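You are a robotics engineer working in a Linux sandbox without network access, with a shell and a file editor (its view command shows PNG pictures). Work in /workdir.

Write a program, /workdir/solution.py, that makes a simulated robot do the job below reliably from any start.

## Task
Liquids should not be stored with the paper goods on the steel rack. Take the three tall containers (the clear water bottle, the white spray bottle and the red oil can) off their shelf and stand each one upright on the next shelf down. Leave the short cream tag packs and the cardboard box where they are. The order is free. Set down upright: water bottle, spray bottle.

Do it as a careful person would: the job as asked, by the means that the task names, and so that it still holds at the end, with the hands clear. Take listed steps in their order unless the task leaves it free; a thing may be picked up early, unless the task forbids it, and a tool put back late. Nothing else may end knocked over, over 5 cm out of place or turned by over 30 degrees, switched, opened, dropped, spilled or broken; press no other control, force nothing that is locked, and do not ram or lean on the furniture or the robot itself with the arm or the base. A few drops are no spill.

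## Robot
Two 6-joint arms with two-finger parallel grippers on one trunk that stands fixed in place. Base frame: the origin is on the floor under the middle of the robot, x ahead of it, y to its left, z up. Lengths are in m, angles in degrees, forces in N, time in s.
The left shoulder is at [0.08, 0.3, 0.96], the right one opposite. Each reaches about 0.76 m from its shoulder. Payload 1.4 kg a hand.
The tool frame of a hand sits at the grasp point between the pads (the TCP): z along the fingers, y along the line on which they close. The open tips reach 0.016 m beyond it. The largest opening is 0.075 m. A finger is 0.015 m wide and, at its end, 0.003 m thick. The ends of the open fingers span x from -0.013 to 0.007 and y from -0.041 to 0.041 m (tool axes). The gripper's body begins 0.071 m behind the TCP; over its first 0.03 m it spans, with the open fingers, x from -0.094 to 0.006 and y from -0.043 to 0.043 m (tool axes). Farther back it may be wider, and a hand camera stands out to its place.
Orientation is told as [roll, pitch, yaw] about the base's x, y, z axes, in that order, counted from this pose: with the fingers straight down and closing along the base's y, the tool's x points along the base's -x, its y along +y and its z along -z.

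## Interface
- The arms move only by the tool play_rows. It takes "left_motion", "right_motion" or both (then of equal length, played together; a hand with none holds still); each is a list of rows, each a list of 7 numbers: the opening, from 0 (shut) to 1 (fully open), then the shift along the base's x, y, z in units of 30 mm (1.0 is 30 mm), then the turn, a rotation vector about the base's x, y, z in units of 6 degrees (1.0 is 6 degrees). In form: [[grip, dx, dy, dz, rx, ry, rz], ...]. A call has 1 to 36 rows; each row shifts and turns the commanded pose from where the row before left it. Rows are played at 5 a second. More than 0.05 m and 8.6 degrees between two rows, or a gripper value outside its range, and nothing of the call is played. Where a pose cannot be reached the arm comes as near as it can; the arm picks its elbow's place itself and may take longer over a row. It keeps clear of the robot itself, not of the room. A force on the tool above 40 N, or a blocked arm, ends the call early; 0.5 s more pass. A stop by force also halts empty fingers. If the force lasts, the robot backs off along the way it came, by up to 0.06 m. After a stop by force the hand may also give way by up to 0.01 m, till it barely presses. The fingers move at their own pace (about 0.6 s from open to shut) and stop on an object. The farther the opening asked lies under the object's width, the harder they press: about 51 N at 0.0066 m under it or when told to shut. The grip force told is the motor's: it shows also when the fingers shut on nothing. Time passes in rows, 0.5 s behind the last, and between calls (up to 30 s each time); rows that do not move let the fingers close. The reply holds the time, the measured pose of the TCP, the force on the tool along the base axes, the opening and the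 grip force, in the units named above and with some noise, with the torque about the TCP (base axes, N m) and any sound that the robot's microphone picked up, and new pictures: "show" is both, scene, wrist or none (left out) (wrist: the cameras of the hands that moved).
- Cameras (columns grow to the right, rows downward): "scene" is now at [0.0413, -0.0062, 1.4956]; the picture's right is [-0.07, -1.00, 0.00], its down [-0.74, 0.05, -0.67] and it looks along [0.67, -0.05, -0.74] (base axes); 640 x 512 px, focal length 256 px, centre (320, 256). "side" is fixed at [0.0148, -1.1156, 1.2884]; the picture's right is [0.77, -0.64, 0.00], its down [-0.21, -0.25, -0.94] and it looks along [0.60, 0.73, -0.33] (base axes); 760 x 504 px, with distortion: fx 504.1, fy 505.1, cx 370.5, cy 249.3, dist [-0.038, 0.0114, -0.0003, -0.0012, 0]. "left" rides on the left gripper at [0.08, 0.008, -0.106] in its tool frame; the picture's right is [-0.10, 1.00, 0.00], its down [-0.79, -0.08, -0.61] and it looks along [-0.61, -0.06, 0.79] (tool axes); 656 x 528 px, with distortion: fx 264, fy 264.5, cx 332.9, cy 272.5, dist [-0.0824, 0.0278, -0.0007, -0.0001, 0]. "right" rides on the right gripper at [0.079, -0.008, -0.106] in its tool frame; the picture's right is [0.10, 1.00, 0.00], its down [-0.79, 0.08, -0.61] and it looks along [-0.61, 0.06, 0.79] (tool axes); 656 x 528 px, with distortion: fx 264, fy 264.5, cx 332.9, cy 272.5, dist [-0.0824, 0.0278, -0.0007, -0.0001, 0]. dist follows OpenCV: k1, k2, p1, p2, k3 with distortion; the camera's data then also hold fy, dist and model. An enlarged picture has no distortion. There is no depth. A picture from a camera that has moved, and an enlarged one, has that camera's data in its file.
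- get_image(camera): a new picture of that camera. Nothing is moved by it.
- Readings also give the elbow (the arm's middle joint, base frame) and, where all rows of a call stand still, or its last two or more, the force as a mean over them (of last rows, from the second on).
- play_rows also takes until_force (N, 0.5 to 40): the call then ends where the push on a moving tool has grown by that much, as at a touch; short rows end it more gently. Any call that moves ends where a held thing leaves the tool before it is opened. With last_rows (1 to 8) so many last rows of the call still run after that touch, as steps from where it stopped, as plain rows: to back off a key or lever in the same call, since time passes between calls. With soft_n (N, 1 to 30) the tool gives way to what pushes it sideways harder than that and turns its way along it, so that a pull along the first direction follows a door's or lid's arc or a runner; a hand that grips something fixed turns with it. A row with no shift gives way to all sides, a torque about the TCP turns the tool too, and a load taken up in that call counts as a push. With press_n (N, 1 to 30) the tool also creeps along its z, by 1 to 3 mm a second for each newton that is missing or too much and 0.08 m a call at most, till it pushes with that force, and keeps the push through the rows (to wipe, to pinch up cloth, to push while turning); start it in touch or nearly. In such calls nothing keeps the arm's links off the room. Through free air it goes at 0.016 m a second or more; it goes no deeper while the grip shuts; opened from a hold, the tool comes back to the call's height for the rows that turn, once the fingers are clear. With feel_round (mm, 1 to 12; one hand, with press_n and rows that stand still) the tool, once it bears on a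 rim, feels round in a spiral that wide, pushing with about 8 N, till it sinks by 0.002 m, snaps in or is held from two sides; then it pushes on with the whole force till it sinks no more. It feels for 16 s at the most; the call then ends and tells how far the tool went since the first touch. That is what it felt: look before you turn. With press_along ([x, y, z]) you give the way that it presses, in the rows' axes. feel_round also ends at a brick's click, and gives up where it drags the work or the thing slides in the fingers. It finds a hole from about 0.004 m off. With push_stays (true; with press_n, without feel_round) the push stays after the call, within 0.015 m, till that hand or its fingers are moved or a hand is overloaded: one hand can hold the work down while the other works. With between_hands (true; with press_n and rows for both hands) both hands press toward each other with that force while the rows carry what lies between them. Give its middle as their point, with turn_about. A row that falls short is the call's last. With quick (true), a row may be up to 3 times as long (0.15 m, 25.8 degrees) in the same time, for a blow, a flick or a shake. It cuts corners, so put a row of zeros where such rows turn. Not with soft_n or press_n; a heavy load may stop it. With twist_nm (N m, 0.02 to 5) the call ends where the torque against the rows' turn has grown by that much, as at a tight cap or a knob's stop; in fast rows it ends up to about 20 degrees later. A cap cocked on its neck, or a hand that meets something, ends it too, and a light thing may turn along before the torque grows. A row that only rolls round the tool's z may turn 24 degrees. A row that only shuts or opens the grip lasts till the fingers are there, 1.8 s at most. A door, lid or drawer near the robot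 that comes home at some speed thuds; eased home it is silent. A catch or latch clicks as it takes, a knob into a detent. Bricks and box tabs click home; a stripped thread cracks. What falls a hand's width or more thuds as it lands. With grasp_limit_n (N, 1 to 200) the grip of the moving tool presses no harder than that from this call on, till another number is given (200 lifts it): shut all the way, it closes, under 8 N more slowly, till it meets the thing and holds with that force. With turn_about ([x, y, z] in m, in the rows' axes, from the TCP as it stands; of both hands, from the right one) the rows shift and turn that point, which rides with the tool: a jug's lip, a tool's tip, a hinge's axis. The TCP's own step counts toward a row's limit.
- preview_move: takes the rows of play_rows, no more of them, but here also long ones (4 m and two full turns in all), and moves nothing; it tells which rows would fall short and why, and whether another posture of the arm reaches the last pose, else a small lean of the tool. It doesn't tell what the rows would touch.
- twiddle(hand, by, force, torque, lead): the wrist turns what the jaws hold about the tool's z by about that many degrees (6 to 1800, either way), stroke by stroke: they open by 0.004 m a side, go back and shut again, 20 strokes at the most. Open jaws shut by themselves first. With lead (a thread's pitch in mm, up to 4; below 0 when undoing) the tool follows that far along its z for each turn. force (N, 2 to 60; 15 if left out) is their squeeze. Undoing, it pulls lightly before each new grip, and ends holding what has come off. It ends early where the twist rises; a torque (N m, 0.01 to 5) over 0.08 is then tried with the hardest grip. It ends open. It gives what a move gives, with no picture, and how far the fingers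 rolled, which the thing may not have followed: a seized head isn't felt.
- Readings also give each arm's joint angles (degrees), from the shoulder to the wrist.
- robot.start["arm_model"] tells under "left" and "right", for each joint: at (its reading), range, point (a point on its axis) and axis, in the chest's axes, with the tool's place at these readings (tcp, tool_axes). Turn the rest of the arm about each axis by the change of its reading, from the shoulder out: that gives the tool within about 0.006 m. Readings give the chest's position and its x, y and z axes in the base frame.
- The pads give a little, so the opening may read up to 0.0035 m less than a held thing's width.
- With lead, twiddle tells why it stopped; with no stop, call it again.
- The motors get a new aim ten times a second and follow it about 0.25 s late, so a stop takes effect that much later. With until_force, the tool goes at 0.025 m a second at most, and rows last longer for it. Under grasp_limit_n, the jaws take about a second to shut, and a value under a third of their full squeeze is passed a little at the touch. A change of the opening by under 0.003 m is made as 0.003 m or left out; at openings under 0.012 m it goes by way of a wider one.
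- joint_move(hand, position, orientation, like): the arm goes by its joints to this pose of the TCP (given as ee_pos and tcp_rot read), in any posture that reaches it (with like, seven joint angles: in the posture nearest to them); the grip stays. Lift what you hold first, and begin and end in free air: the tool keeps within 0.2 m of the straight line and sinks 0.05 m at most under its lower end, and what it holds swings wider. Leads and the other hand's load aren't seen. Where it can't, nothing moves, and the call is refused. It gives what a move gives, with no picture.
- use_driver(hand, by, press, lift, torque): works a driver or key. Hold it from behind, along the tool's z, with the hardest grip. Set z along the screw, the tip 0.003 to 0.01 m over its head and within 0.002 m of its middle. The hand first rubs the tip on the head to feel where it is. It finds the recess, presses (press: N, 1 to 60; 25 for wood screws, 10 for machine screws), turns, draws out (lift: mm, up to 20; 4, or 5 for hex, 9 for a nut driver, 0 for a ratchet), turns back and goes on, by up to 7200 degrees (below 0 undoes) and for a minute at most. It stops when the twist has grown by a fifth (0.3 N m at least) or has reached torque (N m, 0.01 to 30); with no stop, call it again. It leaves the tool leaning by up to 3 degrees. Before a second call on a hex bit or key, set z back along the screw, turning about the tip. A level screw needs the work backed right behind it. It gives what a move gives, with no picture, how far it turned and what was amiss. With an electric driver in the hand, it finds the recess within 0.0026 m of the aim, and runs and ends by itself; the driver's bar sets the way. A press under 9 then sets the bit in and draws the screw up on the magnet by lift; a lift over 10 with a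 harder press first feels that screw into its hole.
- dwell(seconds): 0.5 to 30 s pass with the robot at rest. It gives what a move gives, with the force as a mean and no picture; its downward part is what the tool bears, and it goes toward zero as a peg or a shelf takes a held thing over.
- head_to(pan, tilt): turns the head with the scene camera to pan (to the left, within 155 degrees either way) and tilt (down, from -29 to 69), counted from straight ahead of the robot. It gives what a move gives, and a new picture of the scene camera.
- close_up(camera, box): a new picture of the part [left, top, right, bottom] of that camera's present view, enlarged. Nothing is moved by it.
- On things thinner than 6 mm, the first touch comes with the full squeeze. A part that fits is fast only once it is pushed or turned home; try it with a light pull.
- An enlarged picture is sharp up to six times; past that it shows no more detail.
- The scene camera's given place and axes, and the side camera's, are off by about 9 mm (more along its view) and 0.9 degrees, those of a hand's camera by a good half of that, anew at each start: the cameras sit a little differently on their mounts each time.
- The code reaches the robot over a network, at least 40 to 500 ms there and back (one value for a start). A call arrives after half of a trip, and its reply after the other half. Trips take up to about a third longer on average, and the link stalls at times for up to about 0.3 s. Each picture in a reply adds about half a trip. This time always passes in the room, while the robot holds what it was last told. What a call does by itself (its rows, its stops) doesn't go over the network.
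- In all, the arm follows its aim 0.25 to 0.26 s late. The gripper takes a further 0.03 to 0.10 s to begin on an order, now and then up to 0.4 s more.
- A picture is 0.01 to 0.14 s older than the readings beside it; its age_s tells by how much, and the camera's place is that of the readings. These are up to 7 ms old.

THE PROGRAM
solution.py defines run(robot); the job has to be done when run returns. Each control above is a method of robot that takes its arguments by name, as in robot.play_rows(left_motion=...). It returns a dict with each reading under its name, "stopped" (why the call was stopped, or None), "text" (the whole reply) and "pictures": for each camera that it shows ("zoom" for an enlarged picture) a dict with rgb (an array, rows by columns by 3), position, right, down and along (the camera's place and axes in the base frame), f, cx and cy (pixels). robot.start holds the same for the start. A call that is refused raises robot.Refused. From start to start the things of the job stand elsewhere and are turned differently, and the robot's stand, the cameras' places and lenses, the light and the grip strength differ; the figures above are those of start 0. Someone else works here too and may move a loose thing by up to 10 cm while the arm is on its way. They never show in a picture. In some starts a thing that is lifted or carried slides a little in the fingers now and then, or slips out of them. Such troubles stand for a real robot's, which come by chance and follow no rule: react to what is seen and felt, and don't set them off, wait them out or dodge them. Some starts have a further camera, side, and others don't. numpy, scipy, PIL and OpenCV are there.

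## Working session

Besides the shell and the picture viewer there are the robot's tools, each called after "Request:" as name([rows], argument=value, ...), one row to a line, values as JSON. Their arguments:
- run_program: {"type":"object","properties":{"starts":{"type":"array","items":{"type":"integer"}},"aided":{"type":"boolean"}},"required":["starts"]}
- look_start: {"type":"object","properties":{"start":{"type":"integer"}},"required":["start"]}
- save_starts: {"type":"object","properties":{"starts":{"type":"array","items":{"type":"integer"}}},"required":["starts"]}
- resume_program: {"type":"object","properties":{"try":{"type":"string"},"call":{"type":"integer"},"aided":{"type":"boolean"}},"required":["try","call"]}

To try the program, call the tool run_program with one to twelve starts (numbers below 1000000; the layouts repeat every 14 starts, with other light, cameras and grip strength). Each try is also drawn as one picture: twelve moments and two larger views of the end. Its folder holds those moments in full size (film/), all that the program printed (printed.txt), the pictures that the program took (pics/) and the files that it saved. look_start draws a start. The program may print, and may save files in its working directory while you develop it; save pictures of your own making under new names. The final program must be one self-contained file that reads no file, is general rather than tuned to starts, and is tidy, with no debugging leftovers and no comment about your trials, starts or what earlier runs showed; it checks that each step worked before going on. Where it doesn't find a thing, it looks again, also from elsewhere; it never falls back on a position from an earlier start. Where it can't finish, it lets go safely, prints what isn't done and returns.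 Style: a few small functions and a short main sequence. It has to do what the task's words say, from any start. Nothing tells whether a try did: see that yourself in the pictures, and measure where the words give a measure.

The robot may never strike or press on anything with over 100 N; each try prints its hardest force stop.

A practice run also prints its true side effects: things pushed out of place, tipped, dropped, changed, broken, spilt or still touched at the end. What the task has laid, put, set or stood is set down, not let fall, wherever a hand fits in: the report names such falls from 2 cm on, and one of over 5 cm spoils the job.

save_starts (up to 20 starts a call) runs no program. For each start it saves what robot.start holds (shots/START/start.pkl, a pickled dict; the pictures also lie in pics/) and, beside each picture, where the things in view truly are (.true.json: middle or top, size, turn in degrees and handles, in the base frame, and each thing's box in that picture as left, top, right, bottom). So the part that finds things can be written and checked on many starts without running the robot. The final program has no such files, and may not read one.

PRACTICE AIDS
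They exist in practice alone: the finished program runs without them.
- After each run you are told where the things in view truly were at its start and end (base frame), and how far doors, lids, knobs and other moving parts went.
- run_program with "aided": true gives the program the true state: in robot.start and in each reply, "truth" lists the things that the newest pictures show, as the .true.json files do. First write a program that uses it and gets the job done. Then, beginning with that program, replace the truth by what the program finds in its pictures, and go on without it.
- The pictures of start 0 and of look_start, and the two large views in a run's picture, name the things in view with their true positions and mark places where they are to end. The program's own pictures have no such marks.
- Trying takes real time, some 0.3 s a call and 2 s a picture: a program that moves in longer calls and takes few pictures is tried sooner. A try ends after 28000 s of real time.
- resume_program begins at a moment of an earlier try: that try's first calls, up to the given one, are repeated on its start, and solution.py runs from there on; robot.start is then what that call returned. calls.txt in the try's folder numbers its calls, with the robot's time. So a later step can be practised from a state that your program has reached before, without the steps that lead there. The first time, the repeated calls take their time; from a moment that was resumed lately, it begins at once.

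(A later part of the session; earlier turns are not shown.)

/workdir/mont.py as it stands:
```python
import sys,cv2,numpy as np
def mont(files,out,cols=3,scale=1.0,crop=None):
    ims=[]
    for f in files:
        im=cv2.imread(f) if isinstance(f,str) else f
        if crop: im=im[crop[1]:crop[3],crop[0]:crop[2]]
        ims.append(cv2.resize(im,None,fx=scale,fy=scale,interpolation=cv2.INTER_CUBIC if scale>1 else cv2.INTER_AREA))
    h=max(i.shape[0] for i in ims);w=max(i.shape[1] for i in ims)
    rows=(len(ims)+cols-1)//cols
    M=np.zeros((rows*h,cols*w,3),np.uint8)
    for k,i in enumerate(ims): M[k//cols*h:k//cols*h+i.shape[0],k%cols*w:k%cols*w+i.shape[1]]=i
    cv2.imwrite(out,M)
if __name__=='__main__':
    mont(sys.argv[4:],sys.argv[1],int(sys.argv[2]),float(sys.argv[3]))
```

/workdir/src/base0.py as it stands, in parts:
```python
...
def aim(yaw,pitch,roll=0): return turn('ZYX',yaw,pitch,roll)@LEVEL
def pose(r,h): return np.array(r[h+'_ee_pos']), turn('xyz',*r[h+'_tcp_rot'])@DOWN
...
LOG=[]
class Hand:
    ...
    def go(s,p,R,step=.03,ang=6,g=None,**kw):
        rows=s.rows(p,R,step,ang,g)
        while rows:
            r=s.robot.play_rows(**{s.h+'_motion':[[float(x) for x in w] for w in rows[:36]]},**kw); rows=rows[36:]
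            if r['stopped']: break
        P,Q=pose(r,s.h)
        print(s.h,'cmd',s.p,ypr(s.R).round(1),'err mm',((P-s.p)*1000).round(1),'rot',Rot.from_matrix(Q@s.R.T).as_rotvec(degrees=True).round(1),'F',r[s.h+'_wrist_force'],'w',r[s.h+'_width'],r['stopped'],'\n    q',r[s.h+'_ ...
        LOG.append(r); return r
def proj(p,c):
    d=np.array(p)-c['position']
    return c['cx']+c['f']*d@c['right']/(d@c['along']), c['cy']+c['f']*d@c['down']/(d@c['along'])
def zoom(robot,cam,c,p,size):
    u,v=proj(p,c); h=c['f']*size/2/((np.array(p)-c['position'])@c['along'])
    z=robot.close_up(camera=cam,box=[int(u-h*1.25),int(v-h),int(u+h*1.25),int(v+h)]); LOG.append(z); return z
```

View /workdir/v/b.png

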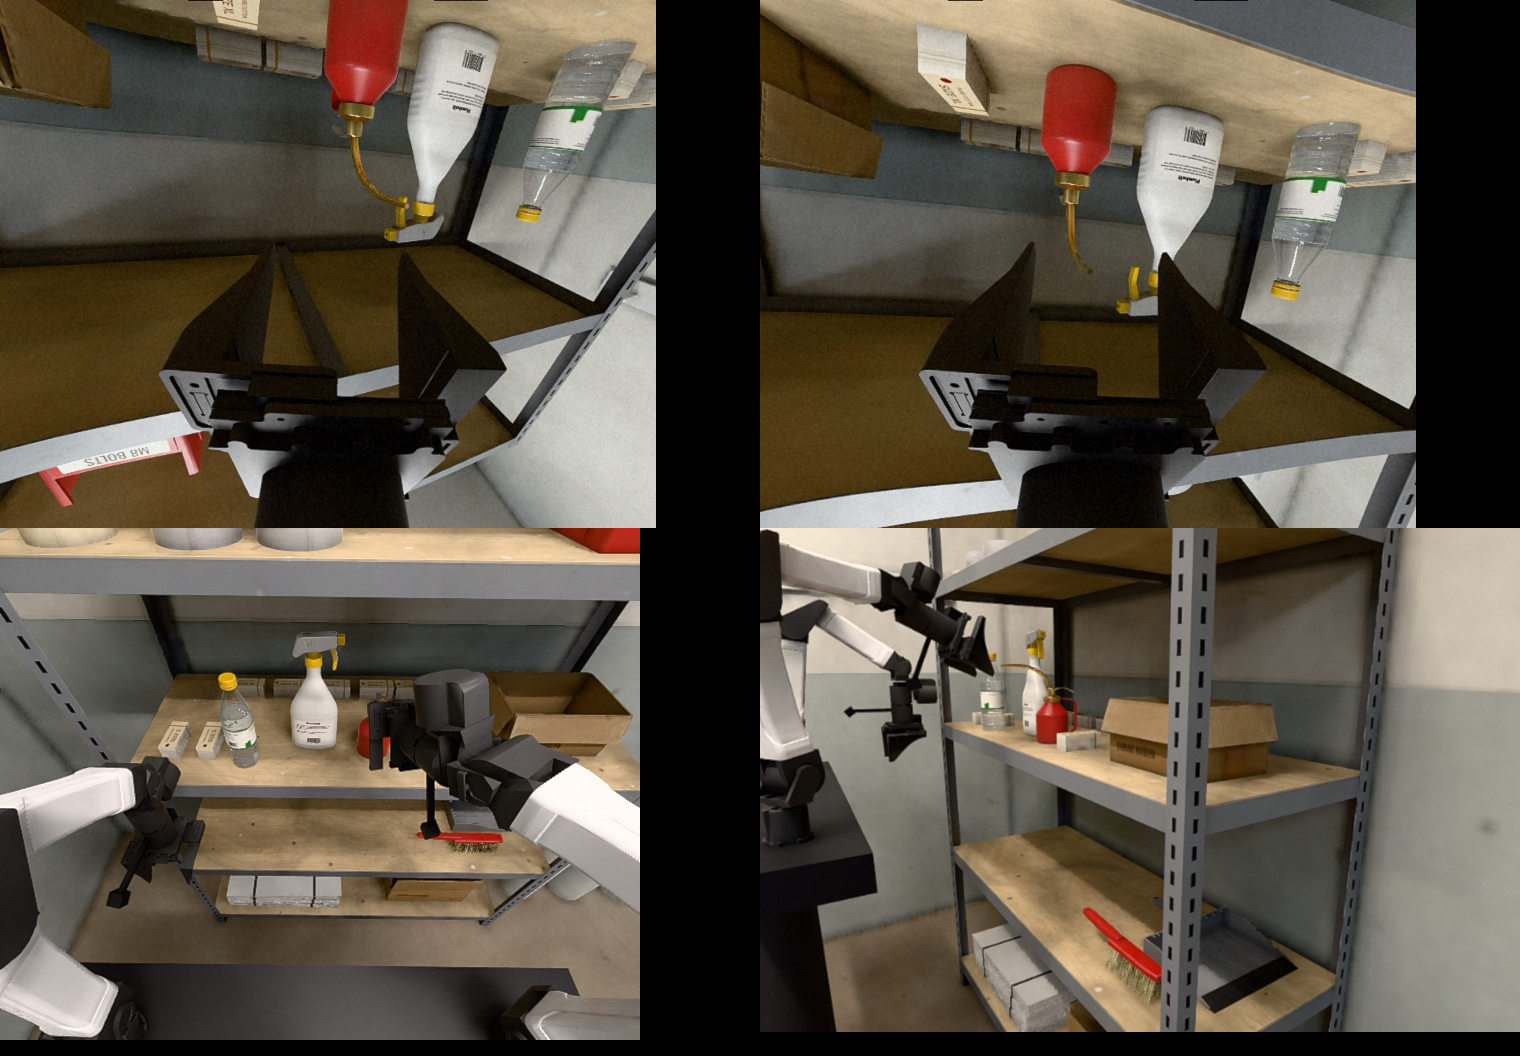

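```bash
cd /workdir; cat > src/e2.py <<'E'
def run(robot):
    s=robot.start; LOG.append(s)
    T={t['name']:t for t in s['truth']}
    r=robot.head_to(pan=0,tilt=42); LOG.append(r); c=r['pictures']['scene']
    for n in ['water bottle','spray bottle','oil can']:
        zoom(robot,'scene',c,T[n]['centre'],.32)
    R=Hand(robot,'right')
    R.go([.32,-.3,1.0],aim(0,60))
    R.go([.40,-.2,1.1],aim(20,22))
    for n in ['oil can','spray bottle','water bottle']:
        p=np.array(T[n]['centre'])
        yaw={'oil can':13,'spray bottle':0,'water bottle':20}[n]
        d=(p[0]-.42)/np.cos(np.radians(yaw))
        q=p-d*np.array([np.cos(np.radians(yaw)),np.sin(np.radians(yaw)),0]); q[2]=p[2]+.05
        r=R.go(q,aim(yaw,22))
        r=R.go(q,aim(yaw,22),show='wrist')
        zoom(robot,'right',r['pictures']['right'],p,T[n]['size'][2]*1.3)
    pickle.dump(LOG,open('log.pkl','wb'))
E
cat src/base0.py src/e2.py > solution.py
```

```text
(no output)
```

Request:
run_program(starts=[1,4,12], aided=true)

```text
start 1: the program ran to its end; ended at 16 s after 15 calls; force stops 0; side effects: none; picture: runs/004_start1/film.png
truly, at the start (base frame, m): water bottle middle [0.567, 0.147, 1.054], turned 124.0 degrees; fourth rack shelf top [0.715, -0.15, 0.524], turned -90.0 degrees; spray bottle middle [0.709, 0.107, 1.083], turned 29.0 degrees; oil can middle [0.592, -0.082, 1.041], turned -77.0 degrees; small tag pack middle [0.697, 0.265, 0.966], turned -3.0 degrees; extra large tag pack middle [0.697, -0.245, 0.966], turned 3.0 degrees; small tag pack middle [0.697, 0.35, 0.966], turned -4.0 degrees; lid middle [0.567, 0.147, 1.158], turned 124.0 degrees
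truly, at the end (base frame, m): water bottle middle [0.567, 0.147, 1.054], turned 124.0 degrees; fourth rack shelf top [0.715, -0.15, 0.524], turned -90.0 degrees; spray bottle middle [0.709, 0.107, 1.083], turned 29.0 degrees; oil can middle [0.592, -0.082, 1.041], turned -77.0 degrees; lid middle [0.567, 0.147, 1.158], turned 124.0 degrees; spray bottle trigger middle [0.677, 0.089, 1.173], turned to -0.0 degrees (shut 0.0, open 20.0); duct tape middle [0.576, 0.036, 1.396], turned -77.0 degrees; duct tape middle [0.575, 0.171, 1.396], turned -84.0 degrees; small tag pack middle [0.697, 0.265, 0.966], turned -3.0 degrees; small tag pack middle [0.697, 0.35, 0.966], turned -4.0 degrees; masking tape middle [0.576, 0.342, 1.384], turned -76.0 degrees
truly, parts that move: spray bottle trigger turns from 0 (shut) to 20 (open) degrees: -0 at the start, -0 to -0 on the way, -0 at the end
right cmd [ 0.32 -0.3   1.  ] [ 0. 60.  0.] err mm [-2.6  0.8 -4.4] rot [-0.1  1.1 -0. ] F [2.9, -2.2, 1.3] w 0.075 None 
    q [0.3, -20.3, 0.0, 119.6, 51.8, 90.3, 0.2] [  0.2898 -20.3207 119.6091  51.8123  -0.2401   0.2537]
right cmd [ 0.4 -0.2  1.1] [20. 22.  0.] err mm [ 0.9 -1.5 -0.3] rot [-0.2  0.1 -0.4] F [2.3, -0.2, 3.3] w 0.075 None 
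    q [14.0, -27.1, 0.0, 122.5, 16.9, 84.8, -2.3] [ 13.9608 -27.0812 122.5696  16.8078   5.1977  -2.2499]
right cmd [ 0.42   -0.1217  1.091 ] [13. 22.  0.] err mm [-2.6 -2.7 -5. ] rot [-0.6  0.7  0.3] F [-3.2, -2.2, -2.3] w 0.075 None 
    q [32.8, -15.9, 0.0, 118.0, 11.9, 108.2, 7.5] [ 32.8429 -15.9064 118.0147  11.9521 -18.1305   7.4897]
right cmd [ 0.42   -0.1217  1.091 ] [13. 22.  0.] err mm [-2.6 -2.4 -5.3] rot [-0.6  0.7  0.3] F [-2.2, -2.3, -1.4] w 0.075 None 
    q [32.9, -15.8, 0.0, 118.0, 11.9, 108.2, 7.5] [ 32.9075 -15.8671 118.0528  11.8836 -18.1974   7.4788]
right cmd [0.42  0.107 1.133] [ 0. 22.  0.] err mm [ 2.8 -1.8  2.9] rot [ 0.3 -0.   0.4] F [-3.6, -9.6, -7.0] w 0.075 None 
    q [60.8, 37.6, 0.0, 38.6, 53.0, 143.7, 33.6] [ 60.8506  37.6008  38.6328  52.9484 -53.6388  33.6027]
right cmd [0.42  0.107 1.133] [ 0. 22.  0.] err mm [ 2.8 -1.7  2.8] rot [ 0.3 -0.   0.3] F [-1.7, -4.8, -3.1] w 0.075 None 
    q [60.8, 37.6, 0.0, 38.6, 53.0, 143.7, 33.6] [ 60.8743  37.8039  38.2791  53.2131 -53.7405  33.7035]
right cmd [0.42   0.0935 1.104 ] [20. 22.  0.] err mm [ 0.8  1.5 -2.3] rot [-0.2  0.  -0.3] F [-1.8, -1.2, -2.1] w 0.075 None 
    q [56.4, 18.0, 0.0, 79.5, 19.4, 123.6, 15.5] [ 56.4691  18.061   79.4384  19.3942 -33.7268  15.484 ]
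right cmd [0.42   0.0935 1.104 ] [20. 22.  0.] err mm [ 0.8  1.4 -2.1] rot [-0.2  0.  -0.2] F [0.7, 1.9, 1.2] w 0.075 None 
    q [56.4, 18.0, 0.0, 79.5, 19.4, 123.7, 15.5] [ 56.4296  17.9981  79.4874  19.3641 -33.5952  15.4448]

start 4: the program ran to its end; ended at 16 s after 15 calls; force stops 0; side effects: none; picture: runs/004_start4/film.png
truly, at the start (base frame, m): water bottle middle [0.572, 0.178, 1.054], turned 129.0 degrees; fourth rack shelf top [0.715, -0.15, 0.524], turned -90.0 degrees; spray bottle middle [0.635, 0.018, 1.083], turned 88.0 degrees; oil can middle [0.584, -0.12, 1.041], turned -2.0 degrees; small tag pack middle [0.617, 0.265, 0.966], turned -3.0 degrees; small tag pack middle [0.617, 0.35, 0.966], turned -4.0 degrees; extra large tag pack middle [0.617, -0.245, 0.966], turned 3.0 degrees; lid middle [0.572, 0.178, 1.158], turned 129.0 degrees
truly, at the end (base frame, m): water bottle middle [0.572, 0.178, 1.054], turned 129.0 degrees; fourth rack shelf top [0.715, -0.15, 0.524], turned -90.0 degrees; spray bottle middle [0.635, 0.018, 1.083], turned 88.0 degrees; oil can middle [0.584, -0.12, 1.041], turned -2.0 degrees; lid middle [0.572, 0.178, 1.158], turned 129.0 degrees; spray bottle trigger middle [0.633, -0.019, 1.173], turned to -0.0 degrees (shut 0.0, open 20.0); small tag pack middle [0.617, 0.265, 0.966], turned -3.0 degrees; small tag pack middle [0.617, 0.35, 0.966], turned -4.0 degrees; duct tape middle [0.575, 0.171, 1.396], turned -84.0 degrees; duct tape middle [0.576, 0.036, 1.396], turned -77.0 degrees; masking tape middle [0.576, 0.342, 1.384], turned -76.0 degrees; extra large tag pack middle [0.617, -0.245, 0.966], turned 3.0 degrees; medium tag pack middle [0.837, 0.09, 0.966], turned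 -90.0 degrees; medium tag pack middle [0.837, 0.21, 0.966], turned -90.0 degrees
truly, parts that move: spray bottle trigger turns from 0 (shut) to 20 (open) degrees: -0 at the start, -0 to -0 on the way, -0 at the end
right cmd [ 0.32 -0.3   1.  ] [ 0. 60.  0.] err mm [-0.8 -0.6 -0.6] rot [-0.2  0.2  0.1] F [-0.1, -0.2, -1.5] w 0.075 None 
    q [-0.1, -20.7, 0.0, 119.3, 51.6, 90.0, -0.2] [ -0.0466 -20.6843 119.2575  51.6263  -0.0774  -0.214 ]
right cmd [ 0.4 -0.2  1.1] [20. 22.  0.] err mm [ 0.8 -3.3  1.8] rot [ 0.   0.2 -0.5] F [2.5, 1.4, 2.5] w 0.075 None 
    q [13.4, -27.1, 0.0, 122.1, 17.4, 84.3, -2.2] [ 13.4901 -27.1249 122.1058  17.3304   5.5852  -2.1646]
right cmd [ 0.42   -0.1579  1.091 ] [13. 22.  0.] err mm [-3.4 -3.7 -3.8] rot [-0.5  0.9  0.2] F [-3.7, -2.7, -2.9] w 0.075 None 
    q [25.8, -20.1, 0.0, 120.6, 13.0, 101.7, 4.7] [ 25.7167 -20.1365 120.6397  13.0079 -11.6548   4.7254]
right cmd [ 0.42   -0.1579  1.091 ] [13. 22.  0.] err mm [-2.7 -3.  -3.3] rot [-0.5  0.9  0.2] F [-1.8, -2.6, -2.5] w 0.075 None 
    q [25.8, -20.0, 0.0, 120.5, 13.0, 101.7, 4.7] [ 25.8036 -19.9151 120.3824  13.0512 -11.7424   4.7218]
right cmd [0.42  0.018 1.133] [ 0. 22.  0.] err mm [ 0.  -2.2  0.7] rot [ 0.1 -0.2  0.3] F [-2.2, -8.1, -6.1] w 0.075 None 
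    q [54.8, 13.1, 0.0, 76.7, 34.9, 139.1, 27.7] [ 54.8313  13.0601  76.6762  34.8319 -49.1168  27.5969]
right cmd [0.42  0.018 1.133] [ 0. 22.  0.] err mm [ 0.1 -2.2  0.7] rot [ 0.1 -0.2  0.3] F [-1.4, -4.7, -4.1] w 0.075 None 
    q [54.8, 13.1, 0.0, 76.6, 34.9, 139.2, 27.6] [ 54.8192  13.0719  76.6636  34.8248 -49.1068  27.5863]
right cmd [0.42   0.1227 1.104 ] [20. 22.  0.] err mm [ 0.2 -5.3  1.1] rot [-0.3  0.1 -0.7] F [1.9, 2.4, 1.8] w 0.075 None 
    q [58.2, 23.1, 0.0, 71.5, 23.2, 125.6, 16.8] [ 58.2401  23.0359  71.5732  23.0902 -35.6284  16.76  ]
right cmd [0.42   0.1227 1.104 ] [20. 22.  0.] err mm [ 1.1 -4.2  2.3] rot [-0.  -0.1 -0.6] F [-0.6, -0.4, -0.2] w 0.075 None 
    q [58.2, 23.1, 0.0, 71.5, 22.7, 125.6, 16.6] [ 58.2148  23.1558  71.3989  22.7407 -35.5751  16.6301]

start 12: the program ran to its end; ended at 17 s after 15 calls; force stops 0; side effects: none; picture: runs/004_start12/film.png
truly, at the start (base frame, m): water bottle middle [0.548, 0.212, 1.054], turned 163.0 degrees; fourth rack shelf top [0.715, -0.1, 0.524], turned -90.0 degrees; spray bottle middle [0.577, 0.041, 1.083], turned 10.0 degrees; oil can middle [0.603, -0.083, 1.041], turned -158.0 degrees; small tag pack middle [0.624, 0.315, 0.966], turned -3.0 degrees; small tag pack middle [0.624, 0.4, 0.966], turned -4.0 degrees; extra large tag pack middle [0.624, -0.195, 0.966], turned 3.0 degrees; lid middle [0.548, 0.212, 1.158], turned 163.0 degrees; packing carton middle [0.677, -0.482, 1.008], turned -90.0 degrees; hand brush middle [0.59, -0.4, 0.563], turned -90.0 degrees
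truly, at the end (base frame, m): water bottle middle [0.548, 0.212, 1.054], turned 163.0 degrees; fourth rack shelf top [0.715, -0.1, 0.524], turned -90.0 degrees; spray bottle middle [0.577, 0.041, 1.083], turned 10.0 degrees; oil can middle [0.603, -0.083, 1.041], turned -158.0 degrees; lid middle [0.548, 0.212, 1.158], turned 163.0 degrees; spray bottle trigger middle [0.54, 0.034, 1.173], turned to -0.0 degrees (shut 0.0, open 20.0); small tag pack middle [0.624, 0.315, 0.966], turned -3.0 degrees; duct tape middle [0.575, 0.221, 1.396], turned -84.0 degrees; duct tape middle [0.576, 0.086, 1.396], turned -77.0 degrees; small tag pack middle [0.624, 0.4, 0.966], turned -4.0 degrees; masking tape middle [0.576, 0.392, 1.384], turned -76.0 degrees; extra large tag pack middle [0.624, -0.195, 0.966], turned 3.0 degrees
truly, parts that move: spray bottle trigger turns from 0 (shut) to 20 (open) degrees: -0 at the start, -0 to -0 on the way, -0 at the end
right cmd [ 0.32 -0.3   1.  ] [ 0. 60.  0.] err mm [-2.7 -0.3 -3.7] rot [0.1 0.9 0.1] F [-1.9, -0.3, -4.4] w 0.075 None 
    q [-0.1, -20.5, 0.0, 119.6, 51.8, 89.8, -0.2] [ -0.1771 -20.5176 119.6364  51.7818   0.2348  -0.2422]
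right cmd [ 0.4 -0.2  1.1] [20. 22.  0.] err mm [-0.3 -0.8  0.2] rot [ 0.   0.3 -0.3] F [-0.4, 1.8, -0.5] w 0.075 None 
    q [14.1, -27.2, 0.0, 122.5, 17.1, 84.8, -2.0] [ 14.0784 -27.2137 122.4405  17.1708   5.2223  -2.0252]
right cmd [ 0.42   -0.1252  1.091 ] [13. 22.  0.] err mm [-3.  -1.3 -3.9] rot [-0.7  0.6  0.5] F [-2.5, -2.8, -2.6] w 0.075 None 
    q [32.4, -16.3, 0.0, 118.1, 12.2, 107.6, 7.1] [ 32.4559 -16.2588 118.0374  12.2054 -17.6258   7.0839]
right cmd [ 0.42   -0.1252  1.091 ] [13. 22.  0.] err mm [-3.  -1.2 -3.9] rot [-0.7  0.6  0.6] F [-2.9, -2.1, -1.3] w 0.075 None 
    q [32.4, -16.3, 0.0, 118.1, 12.2, 107.5, 7.1] [ 32.4257 -16.2665 118.0474  12.1864 -17.5068   7.0284]
right cmd [0.42  0.041 1.133] [ 0. 22.  0.] err mm [-0.2 -1.4  0.8] rot [ 0.  -0.1  0.4] F [-3.3, -8.3, -6.6] w 0.075 None 
    q [56.8, 18.1, 0.0, 69.7, 38.1, 140.5, 29.3] [ 56.7624  18.1996  69.6094  38.1597 -50.5769  29.2747]
right cmd [0.42  0.041 1.133] [ 0. 22.  0.] err mm [-0.1 -1.2  0.8] rot [ 0.  -0.1  0.4] F [-1.5, -4.8, -3.0] w 0.075 None 
    q [56.8, 18.2, 0.0, 69.7, 38.1, 140.5, 29.3] [ 56.7622  18.2436  69.5518  38.1675 -50.5704  29.3075]
right cmd [0.42   0.1654 1.104 ] [20. 22.  0.] err mm [ 0.5 -4.2  2.4] rot [-0.1  0.1 -0.5] F [0.7, -0.2, 0.9] w 0.075 None 
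    q [60.9, 33.6, 0.0, 55.2, 29.6, 127.8, 18.3] [ 60.9349  33.7014  55.0447  29.6977 -37.8244  18.3352]
right cmd [0.42   0.1654 1.104 ] [20. 22.  0.] err mm [ 0.5 -4.1  2. ] rot [-0.1  0.1 -0.4] F [-2.2, -4.7, -1.8] w 0.075 None 
    q [60.9, 33.7, 0.0, 55.2, 29.6, 127.8, 18.3] [ 60.9191  33.6325  55.2604  29.5081 -37.7225  18.2654]
```

```bash
cd /workdir; ls runs/004_start1/pics/*.png | tr '\n' ' '; python3 -c "
from mont import *
import glob
f=[]
for s in (1,4,12):
    g=sorted(glob.glob(f'runs/004_start{s}/pics/*zoom.png'))[3:]
    f+=[cv2.imread(x)[::-1,::-1] for x in g]
mont(f,'v/a.png',3,1)
"
```

```text
runs/004_start1/pics/000_left.png runs/004_start1/pics/000_right.png runs/004_start1/pics/000_scene.png runs/004_start1/pics/000_side.png runs/004_start1/pics/001_scene.png runs/004_start1/pics/002_zoom.png runs/004_start1/pics/003_zoom.png runs/004_start1/pics/004_zoom.png runs/004_start1/pics/009_right.png runs/004_start1/pics/010_zoom.png runs/004_start1/pics/013_right.png runs/004_start1/pics/014_zoom.png runs/004_start1/pics/016_right.png runs/004_start1/pics/017_zoom.png 
```

View /workdir/v/a.png

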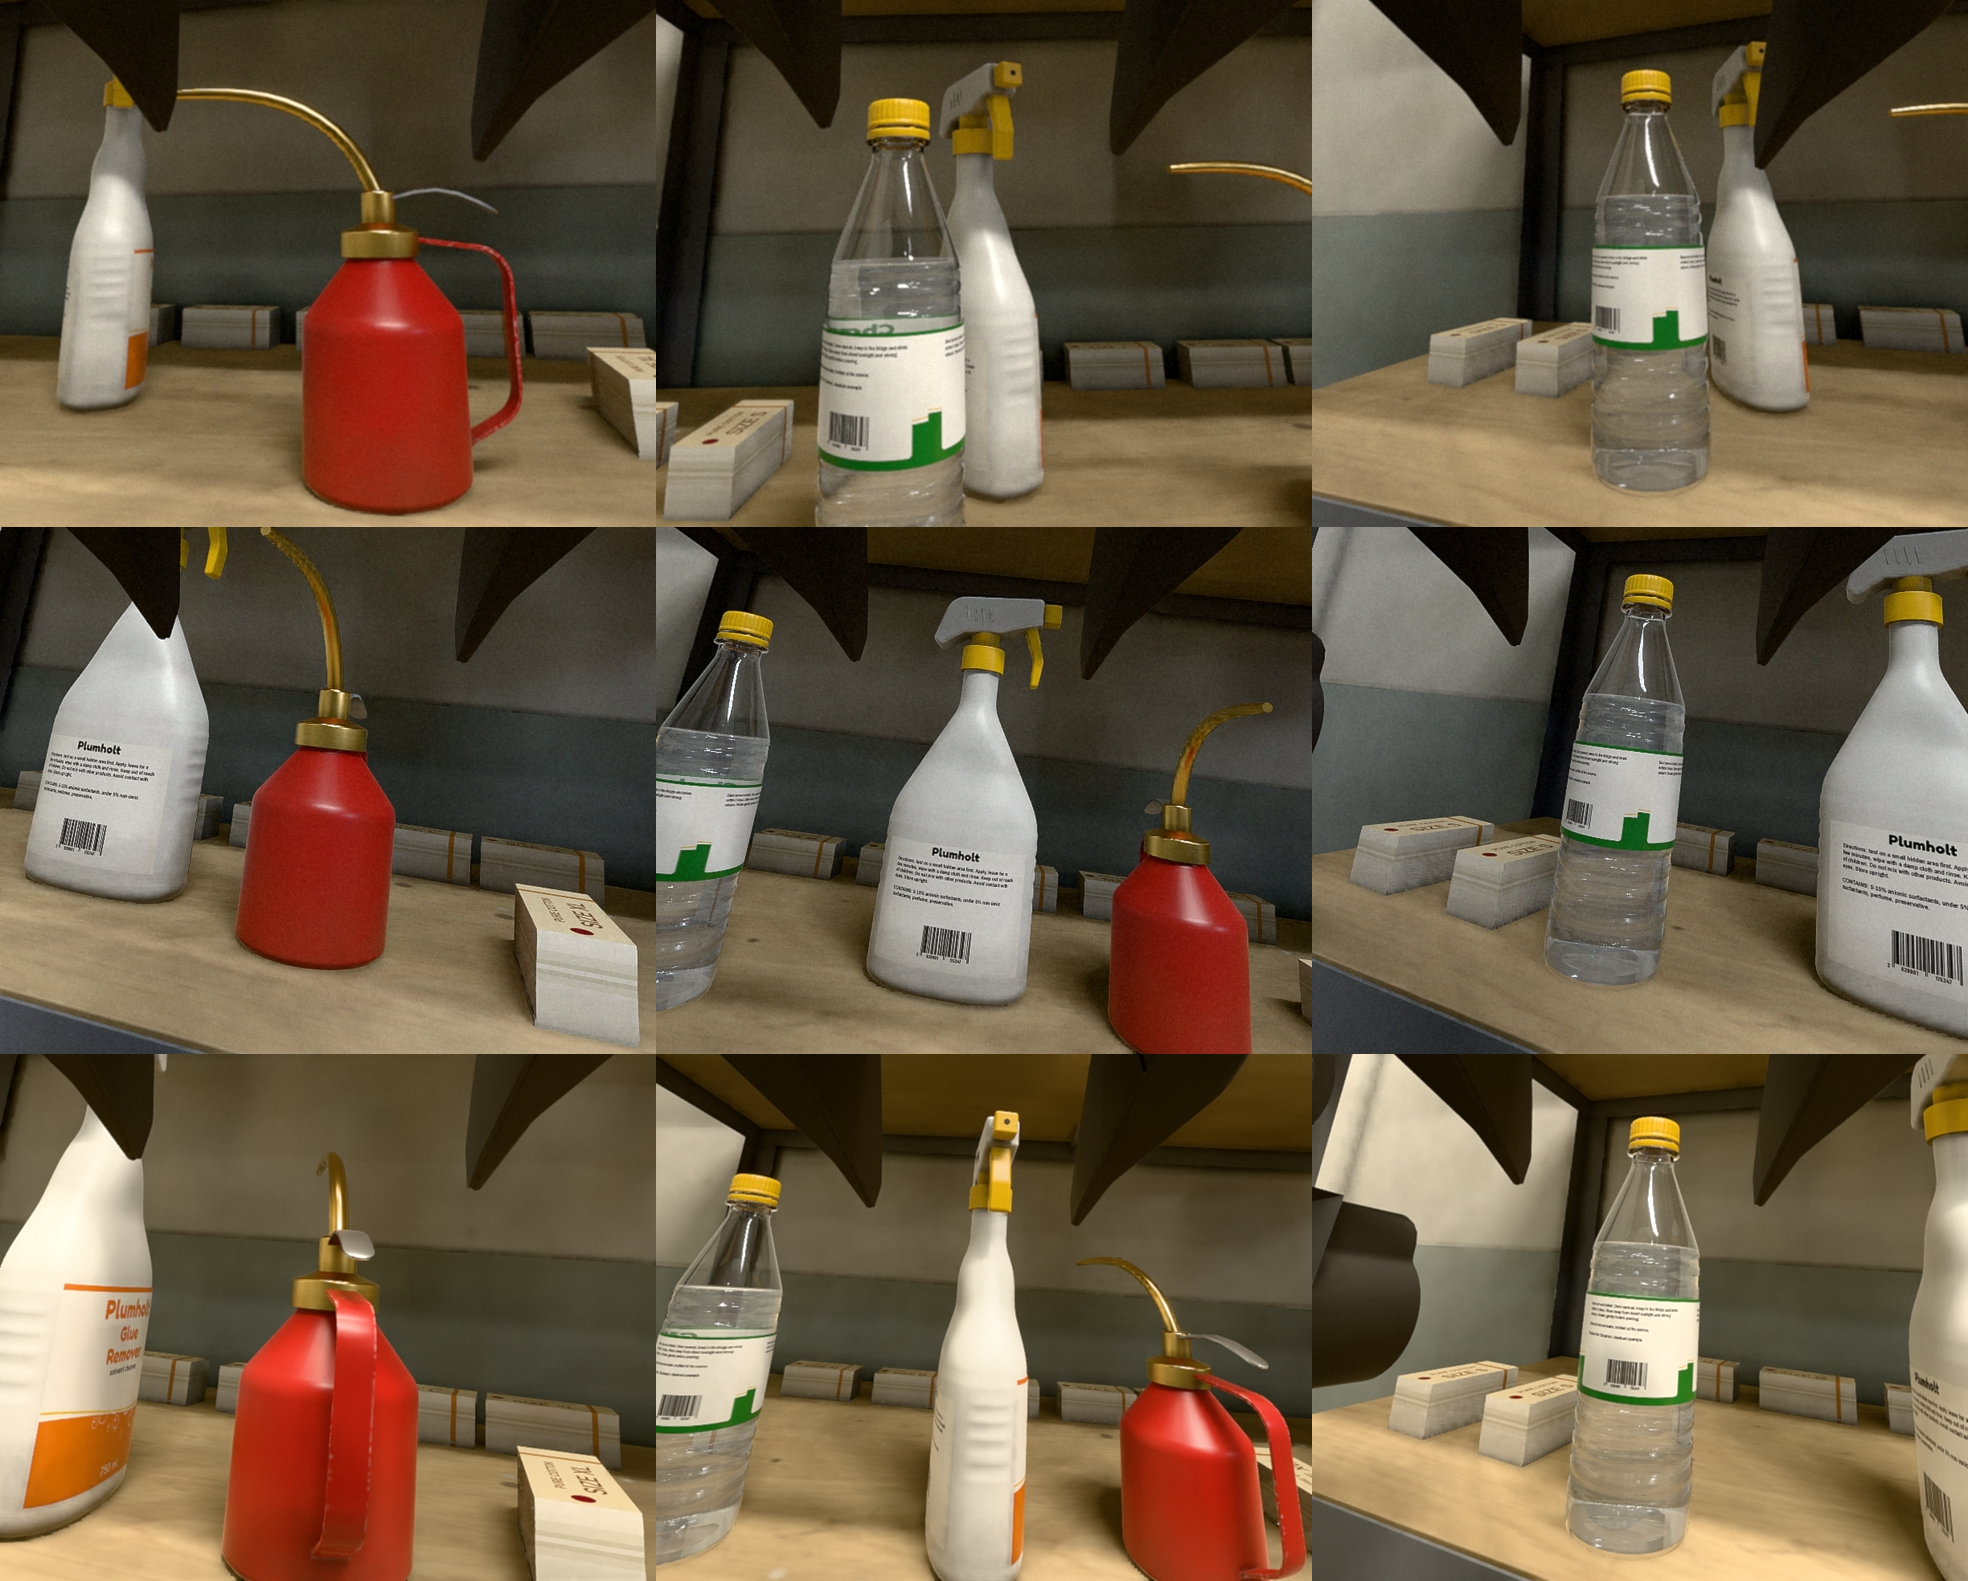

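```bash
cd /workdir; cat > rect.py <<'E'
import json,cv2,numpy as np,pickle
from scipy.spatial.transform import Rotation as Rot
from scipy.optimize import least_squares
def load(f):
    c=json.load(open(f[:-4]+'.json')); c={k:(np.array(v) if isinstance(v,list) else v) for k,v in c.items()}; c['rgb']=cv2.imread(f)[...,::-1].copy(); return c
def proj(P,c):
    d=P-c['position']; z=d@c['along']
    return np.stack([c['cx']+c['f']*(d@c['right'])/z, c['cy']+c['f']*(d@c['down'])/z],-1)
def rect(c,o,ex,ez,xr,zr,s=4):
    X,Z=np.meshgrid(np.arange(xr[0]*s,xr[1]*s)/s,np.arange(zr[1]*s,zr[0]*s,-1)/s)
    P=o+X[...,None]*ex/1000+Z[...,None]*ez/1000
    uv=proj(P,c).astype(np.float32)-.5
    im=cv2.remap(c['rgb'][...,::-1].copy(),uv[...,0],uv[...,1],cv2.INTER_CUBIC)
    im=(255*(im/255.)**.7).astype(np.uint8)
    g=im.copy()
    for x in range(xr[0]//10*10,xr[1],10):
        cv2.line(g,((x-xr[0])*s,0),((x-xr[0])*s,g.shape[0]),(255,255,0) if x%50 else (255,0,0),1)
    for z in range(zr[0]//10*10,zr[1],10):
        cv2.line(g,(0,(zr[1]-z)*s),(g.shape[1],(zr[1]-z)*s),(255,255,0) if z%50 else (255,0,0),1)
    im=cv2.addWeighted(im,.65,g,.35,0)
    for x in range(xr[0]//20*20,xr[1],20): cv2.putText(im,str(x),((x-xr[0])*s-8,12),0,.4,(0,255,255),1)
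    for z in range(zr[0]//10*10,zr[1],10): cv2.putText(im,str(z),(0,(zr[1]-z)*s+4),0,.4,(0,255,255),1)
    return im
def fixcam(c,P,uv):
    def mk(x):
        d=dict(c); R=Rot.from_rotvec(x[:3]).as_matrix()
        for k in ('right','down','along'): d[k]=R@c[k]
        d['position']=c['position']+x[3:]; return d
    r=least_squares(lambda x:np.r_[(proj(P,mk(x))-uv).ravel(),x[:3]/.06,x[3:]/.012],np.zeros(6))
    print(np.degrees(r.x[:3]).round(2),(r.x[3:]*1000).round(1),r.fun.round(1)); return mk(r.x)
if __name__=='__main__':
    from mont import mont
    import glob
    Z=np.array([0,0,1.]); dr=lambda a:np.array([np.cos(np.radians(a)),np.sin(np.radians(a)),0])
    fl=lambda uv,o:np.array([656,528])-(np.array(uv,float)-o)
    zs=lambda s:sorted(glob.glob(f'runs/004_start{s}/pics/*zoom.png'))
    def front(c,o,r):
        d=c['position']-o; d[2]=0; return o+r*d/np.linalg.norm(d)
    out=[]
    c=load(zs(1)[3]); o=np.array([.592,-.082,.948])+.025*dr(-77)
    c=fixcam(c,np.array([front(c,o,.039),o+dr(-77)*-.085+Z*.186]),fl([[388,515],[215,88]],(0,0)))
    out.append(rect(c,o,dr(-77),Z,(-130,80),(-20,200),4))
    c=load(zs(4)[4]); o=np.array([.635,.018,.948])
    c=fixcam(c,np.array([front(c,o,.027),front(c,o,.01)+Z*.27]),fl([[945,1001],[988,597]],(656,528)))
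    out.append(rect(c,o,dr(88),Z,(-70,70),(-20,280),4))
    c=load(zs(12)[5]); o=np.array([.548,.212,.948])
    c=fixcam(c,np.array([front(c,o,.026),front(c,o,.014)+Z*.216]),fl([[1628,1552],[1655,1116]],(1312,1056)))
    out.append(rect(c,o,dr(110),Z,(-50,50),(-20,230),4))
    cv2.imwrite('v/a.png',np.hstack([np.pad(i,((1200-i.shape[0],0),(0,0),(0,0))) for i in out]))
E
python3 rect.py
```

```text
[ 6.53  0.73 -0.28] [-11.6  -1.9   0.7] [ 0.  -0.1 -0.   0.1  1.9  0.2 -0.1 -1.  -0.2  0.1]
[-0.86  0.69 -1.27] [-16.4  -3.3  -0.8] [-0.  -0.1 -0.   0.1 -0.3  0.2 -0.4 -1.4 -0.3 -0.1]
[1.37 0.99 0.12] [-5.3 -1.5 -0.6] [ 0.  -0.  -0.   0.   0.4  0.3  0.  -0.4 -0.1 -0. ]
```

View /workdir/v/a.png

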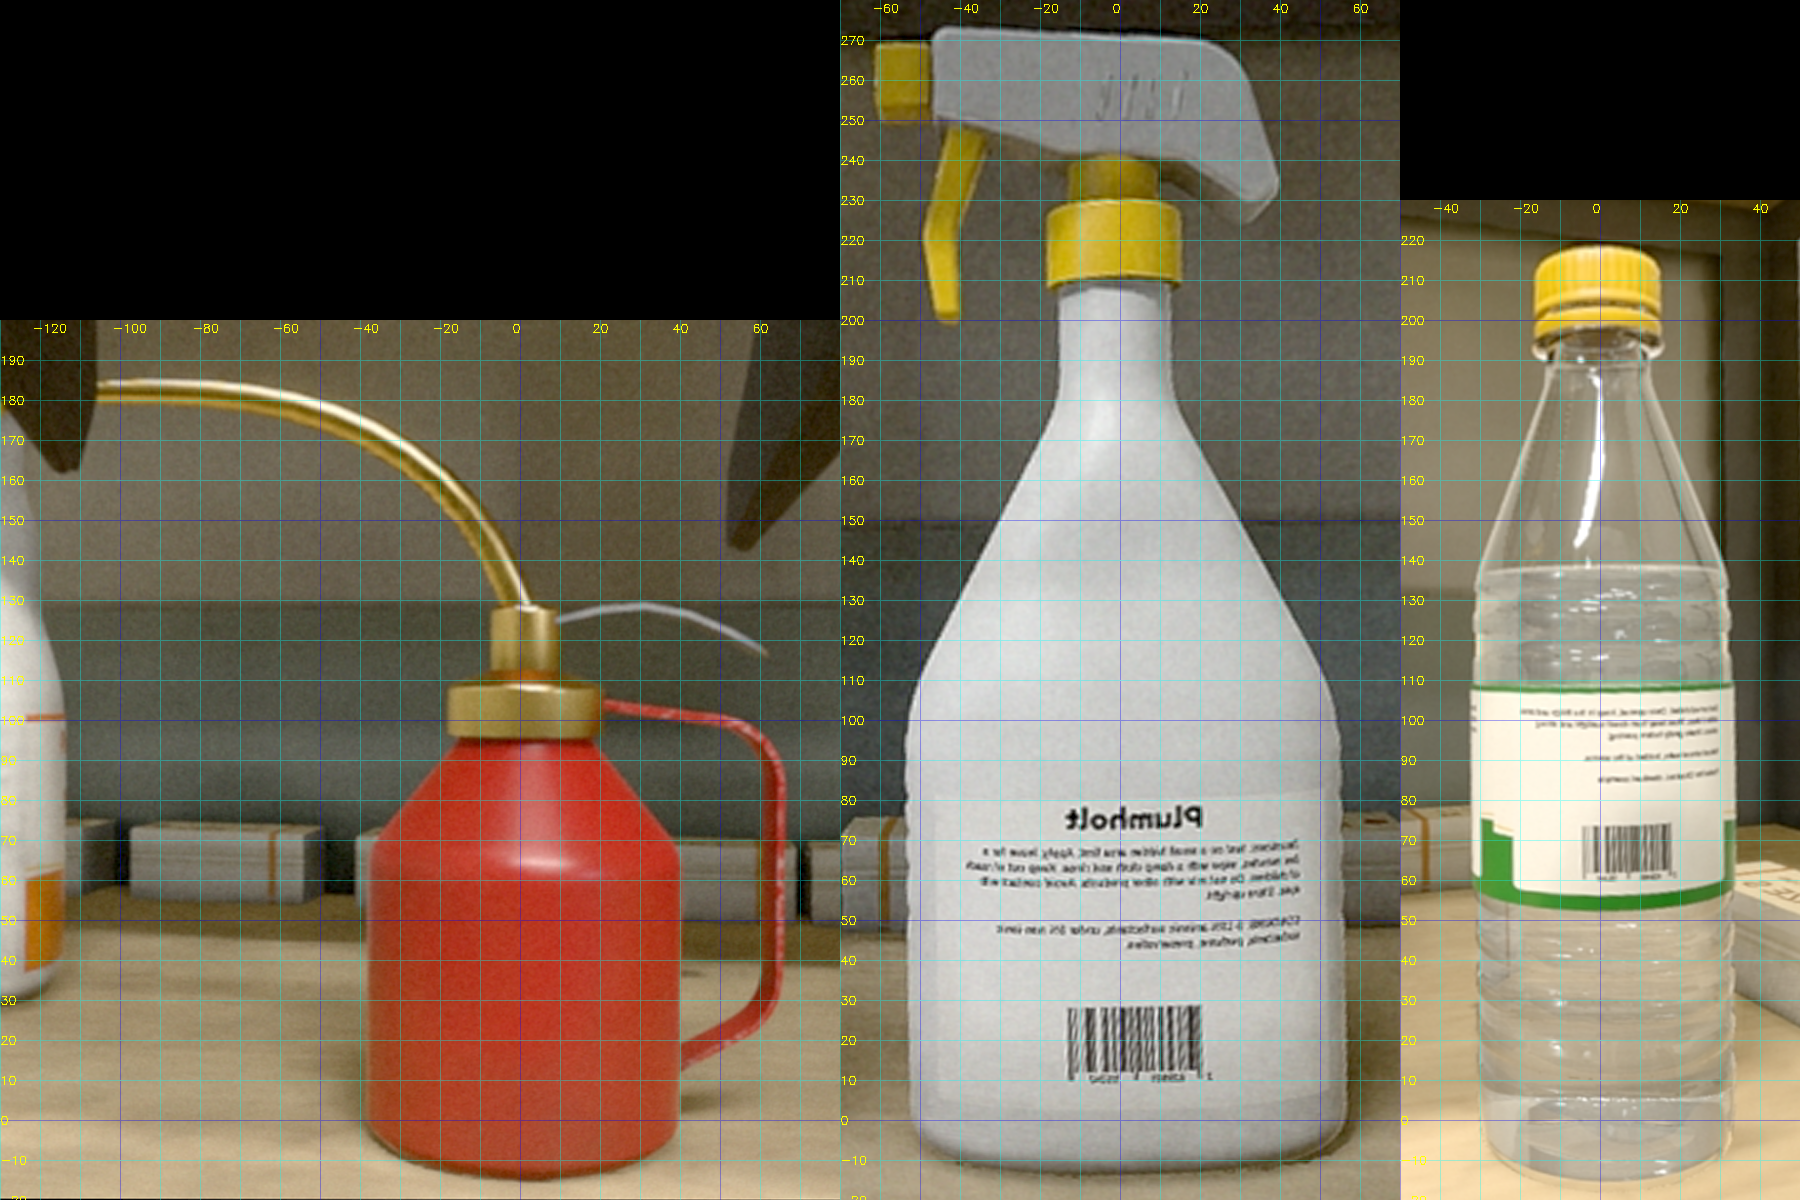

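```bash
cd /workdir; cat > rect2.py <<'E'
from rect import *
import sys; sys.path.insert(0,'src')
from base0 import pose
L=pickle.load(open('runs/003_start4/log.pkl','rb'))
zs=[r for r in L if 'zoom' in r.get('pictures',{})]
out=[]
r=zs[2]; p,R=pose(r,'right'); c=r['pictures']['zoom']
out.append(rect(c,p+R[:,1]*.0,-R[:,2],-R[:,0],(-40,260),(-110,170),3))
r=zs[3]; p,R=pose(r,'right'); c=r['pictures']['zoom']
out.append(rect(c,p-R[:,0]*.06,-R[:,2],R[:,1]*np.sign(R[2,1]),(-40,260),(-110,170),3))
cv2.imwrite('v/a.png',np.hstack(out))
for r in zs[2:4]:
    p,R=pose(r,'right'); print(R.T@(r['pictures']['zoom']['position']-p))
E
python3 rect2.py
```

```text
Traceback (most recent call last):
  File "/workdir/rect2.py", line 7, in <module>
    r=zs[2]; p,R=pose(r,'right'); c=r['pictures']['zoom']
                 ~~~~^^^^^^^^^^^
  File "/workdir/src/base0.py", line 8, in pose
    def pose(r,h): return np.array(r[h+'_ee_pos']), turn('xyz',*r[h+'_tcp_rot'])@DOWN
                                   ~^^^^^^^^^^^^^
KeyError: 'right_ee_pos'
```

View /workdir/v/a.png

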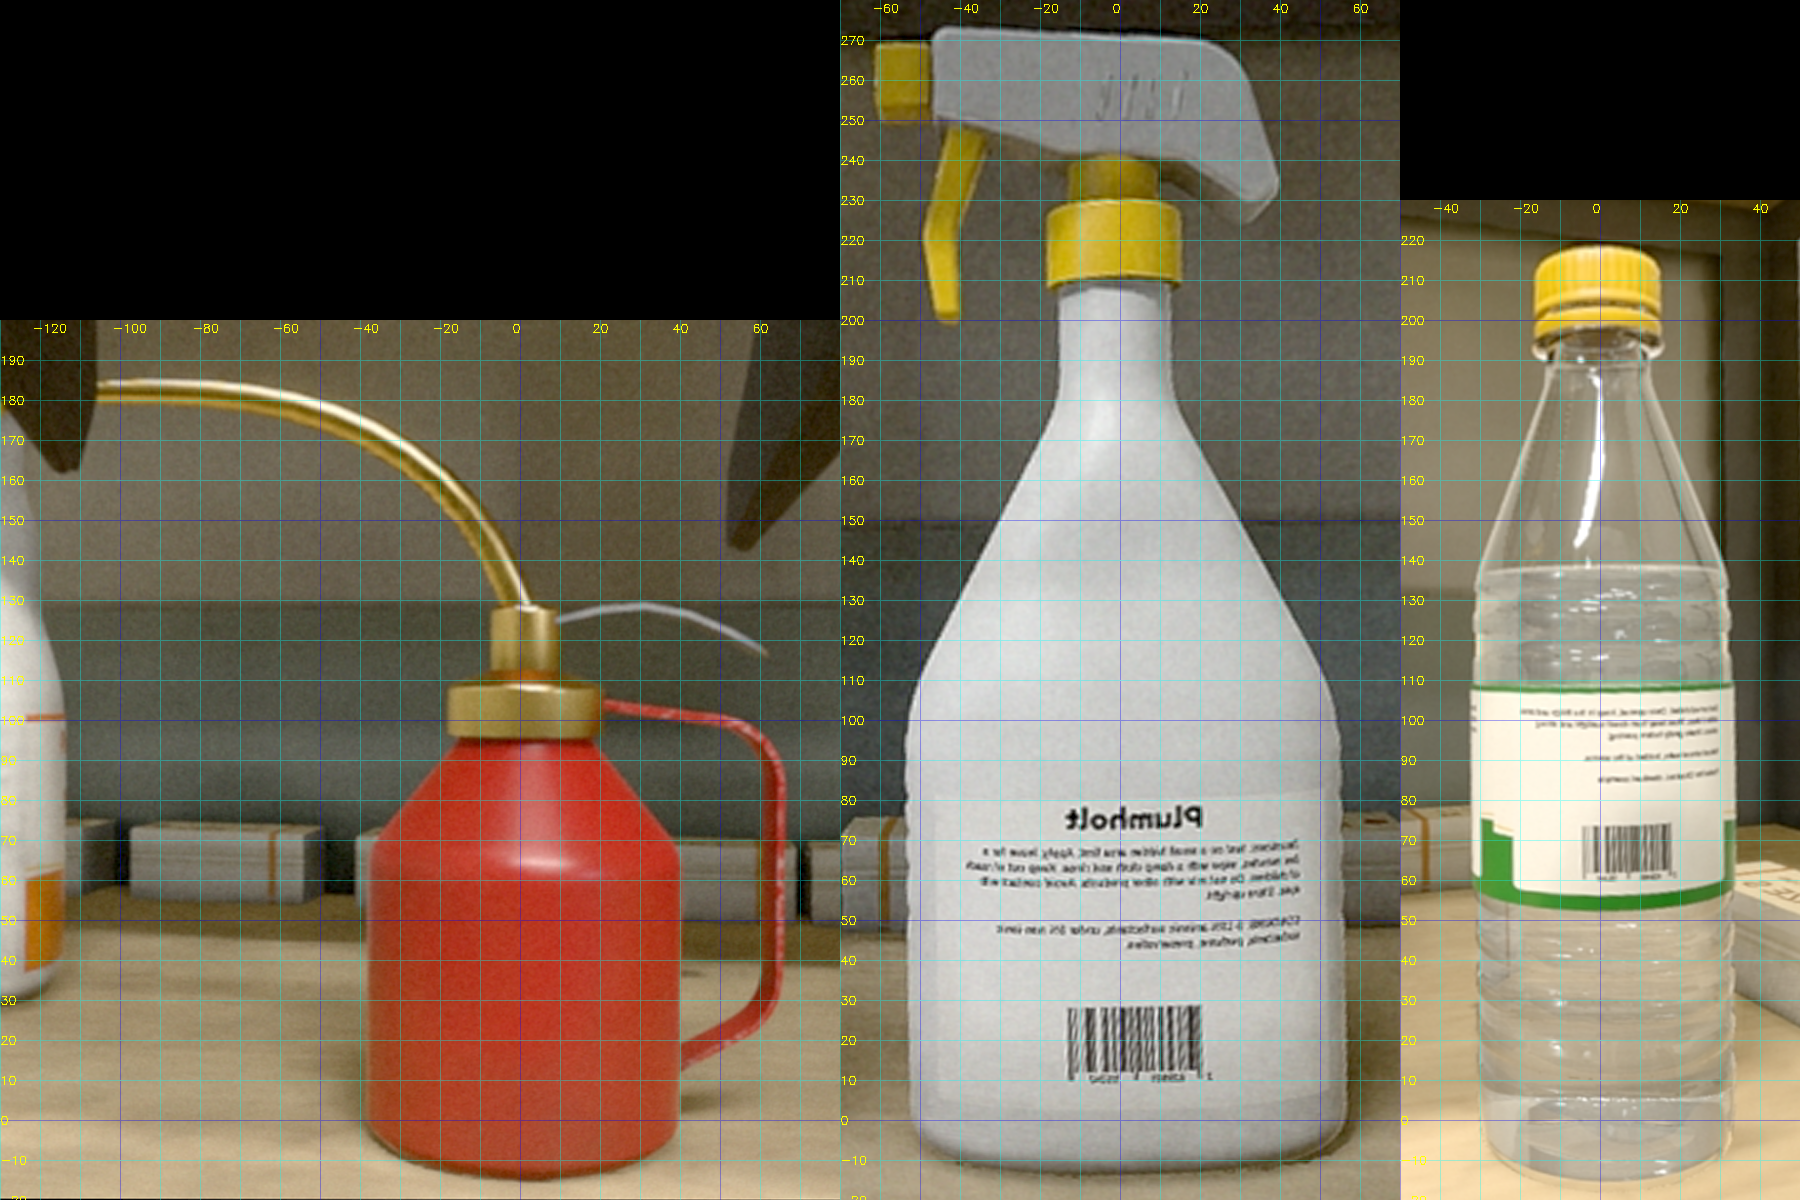

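```bash
cd /workdir; cat > rect2.py <<'E'
from rect import *
import sys; sys.path.insert(0,'src')
from base0 import pose
L=pickle.load(open('runs/003_start4/log.pkl','rb'))
zs=[{**L[i-1],**r} for i,r in enumerate(L) if 'zoom' in r.get('pictures',{})]
print(L[8].keys())
out=[]
r=zs[2]; p,R=pose(r,'right'); c=r['pictures']['zoom']
out.append(rect(c,p+R[:,1]*.0,-R[:,2],-R[:,0],(-40,260),(-110,170),3))
r=zs[3]; p,R=pose(r,'right'); c=r['pictures']['zoom']
out.append(rect(c,p-R[:,0]*.044,-R[:,2],R[:,1]*np.sign(R[2,1]),(-40,260),(-110,170),3))
cv2.imwrite('v/a.png',np.hstack(out))
for r in zs[2:4]:
    p,R=pose(r,'right'); print(R.T@(r['pictures']['zoom']['position']-p))
E
python3 rect2.py
```

```text
dict_keys(['stopped', 'text', '2.24 times; it has an f, cx and cy of its own', 'truth', 'pictures'])
[0.0056 0.4184 0.0003]
[-0.4137  0.0064 -0.0015]
```

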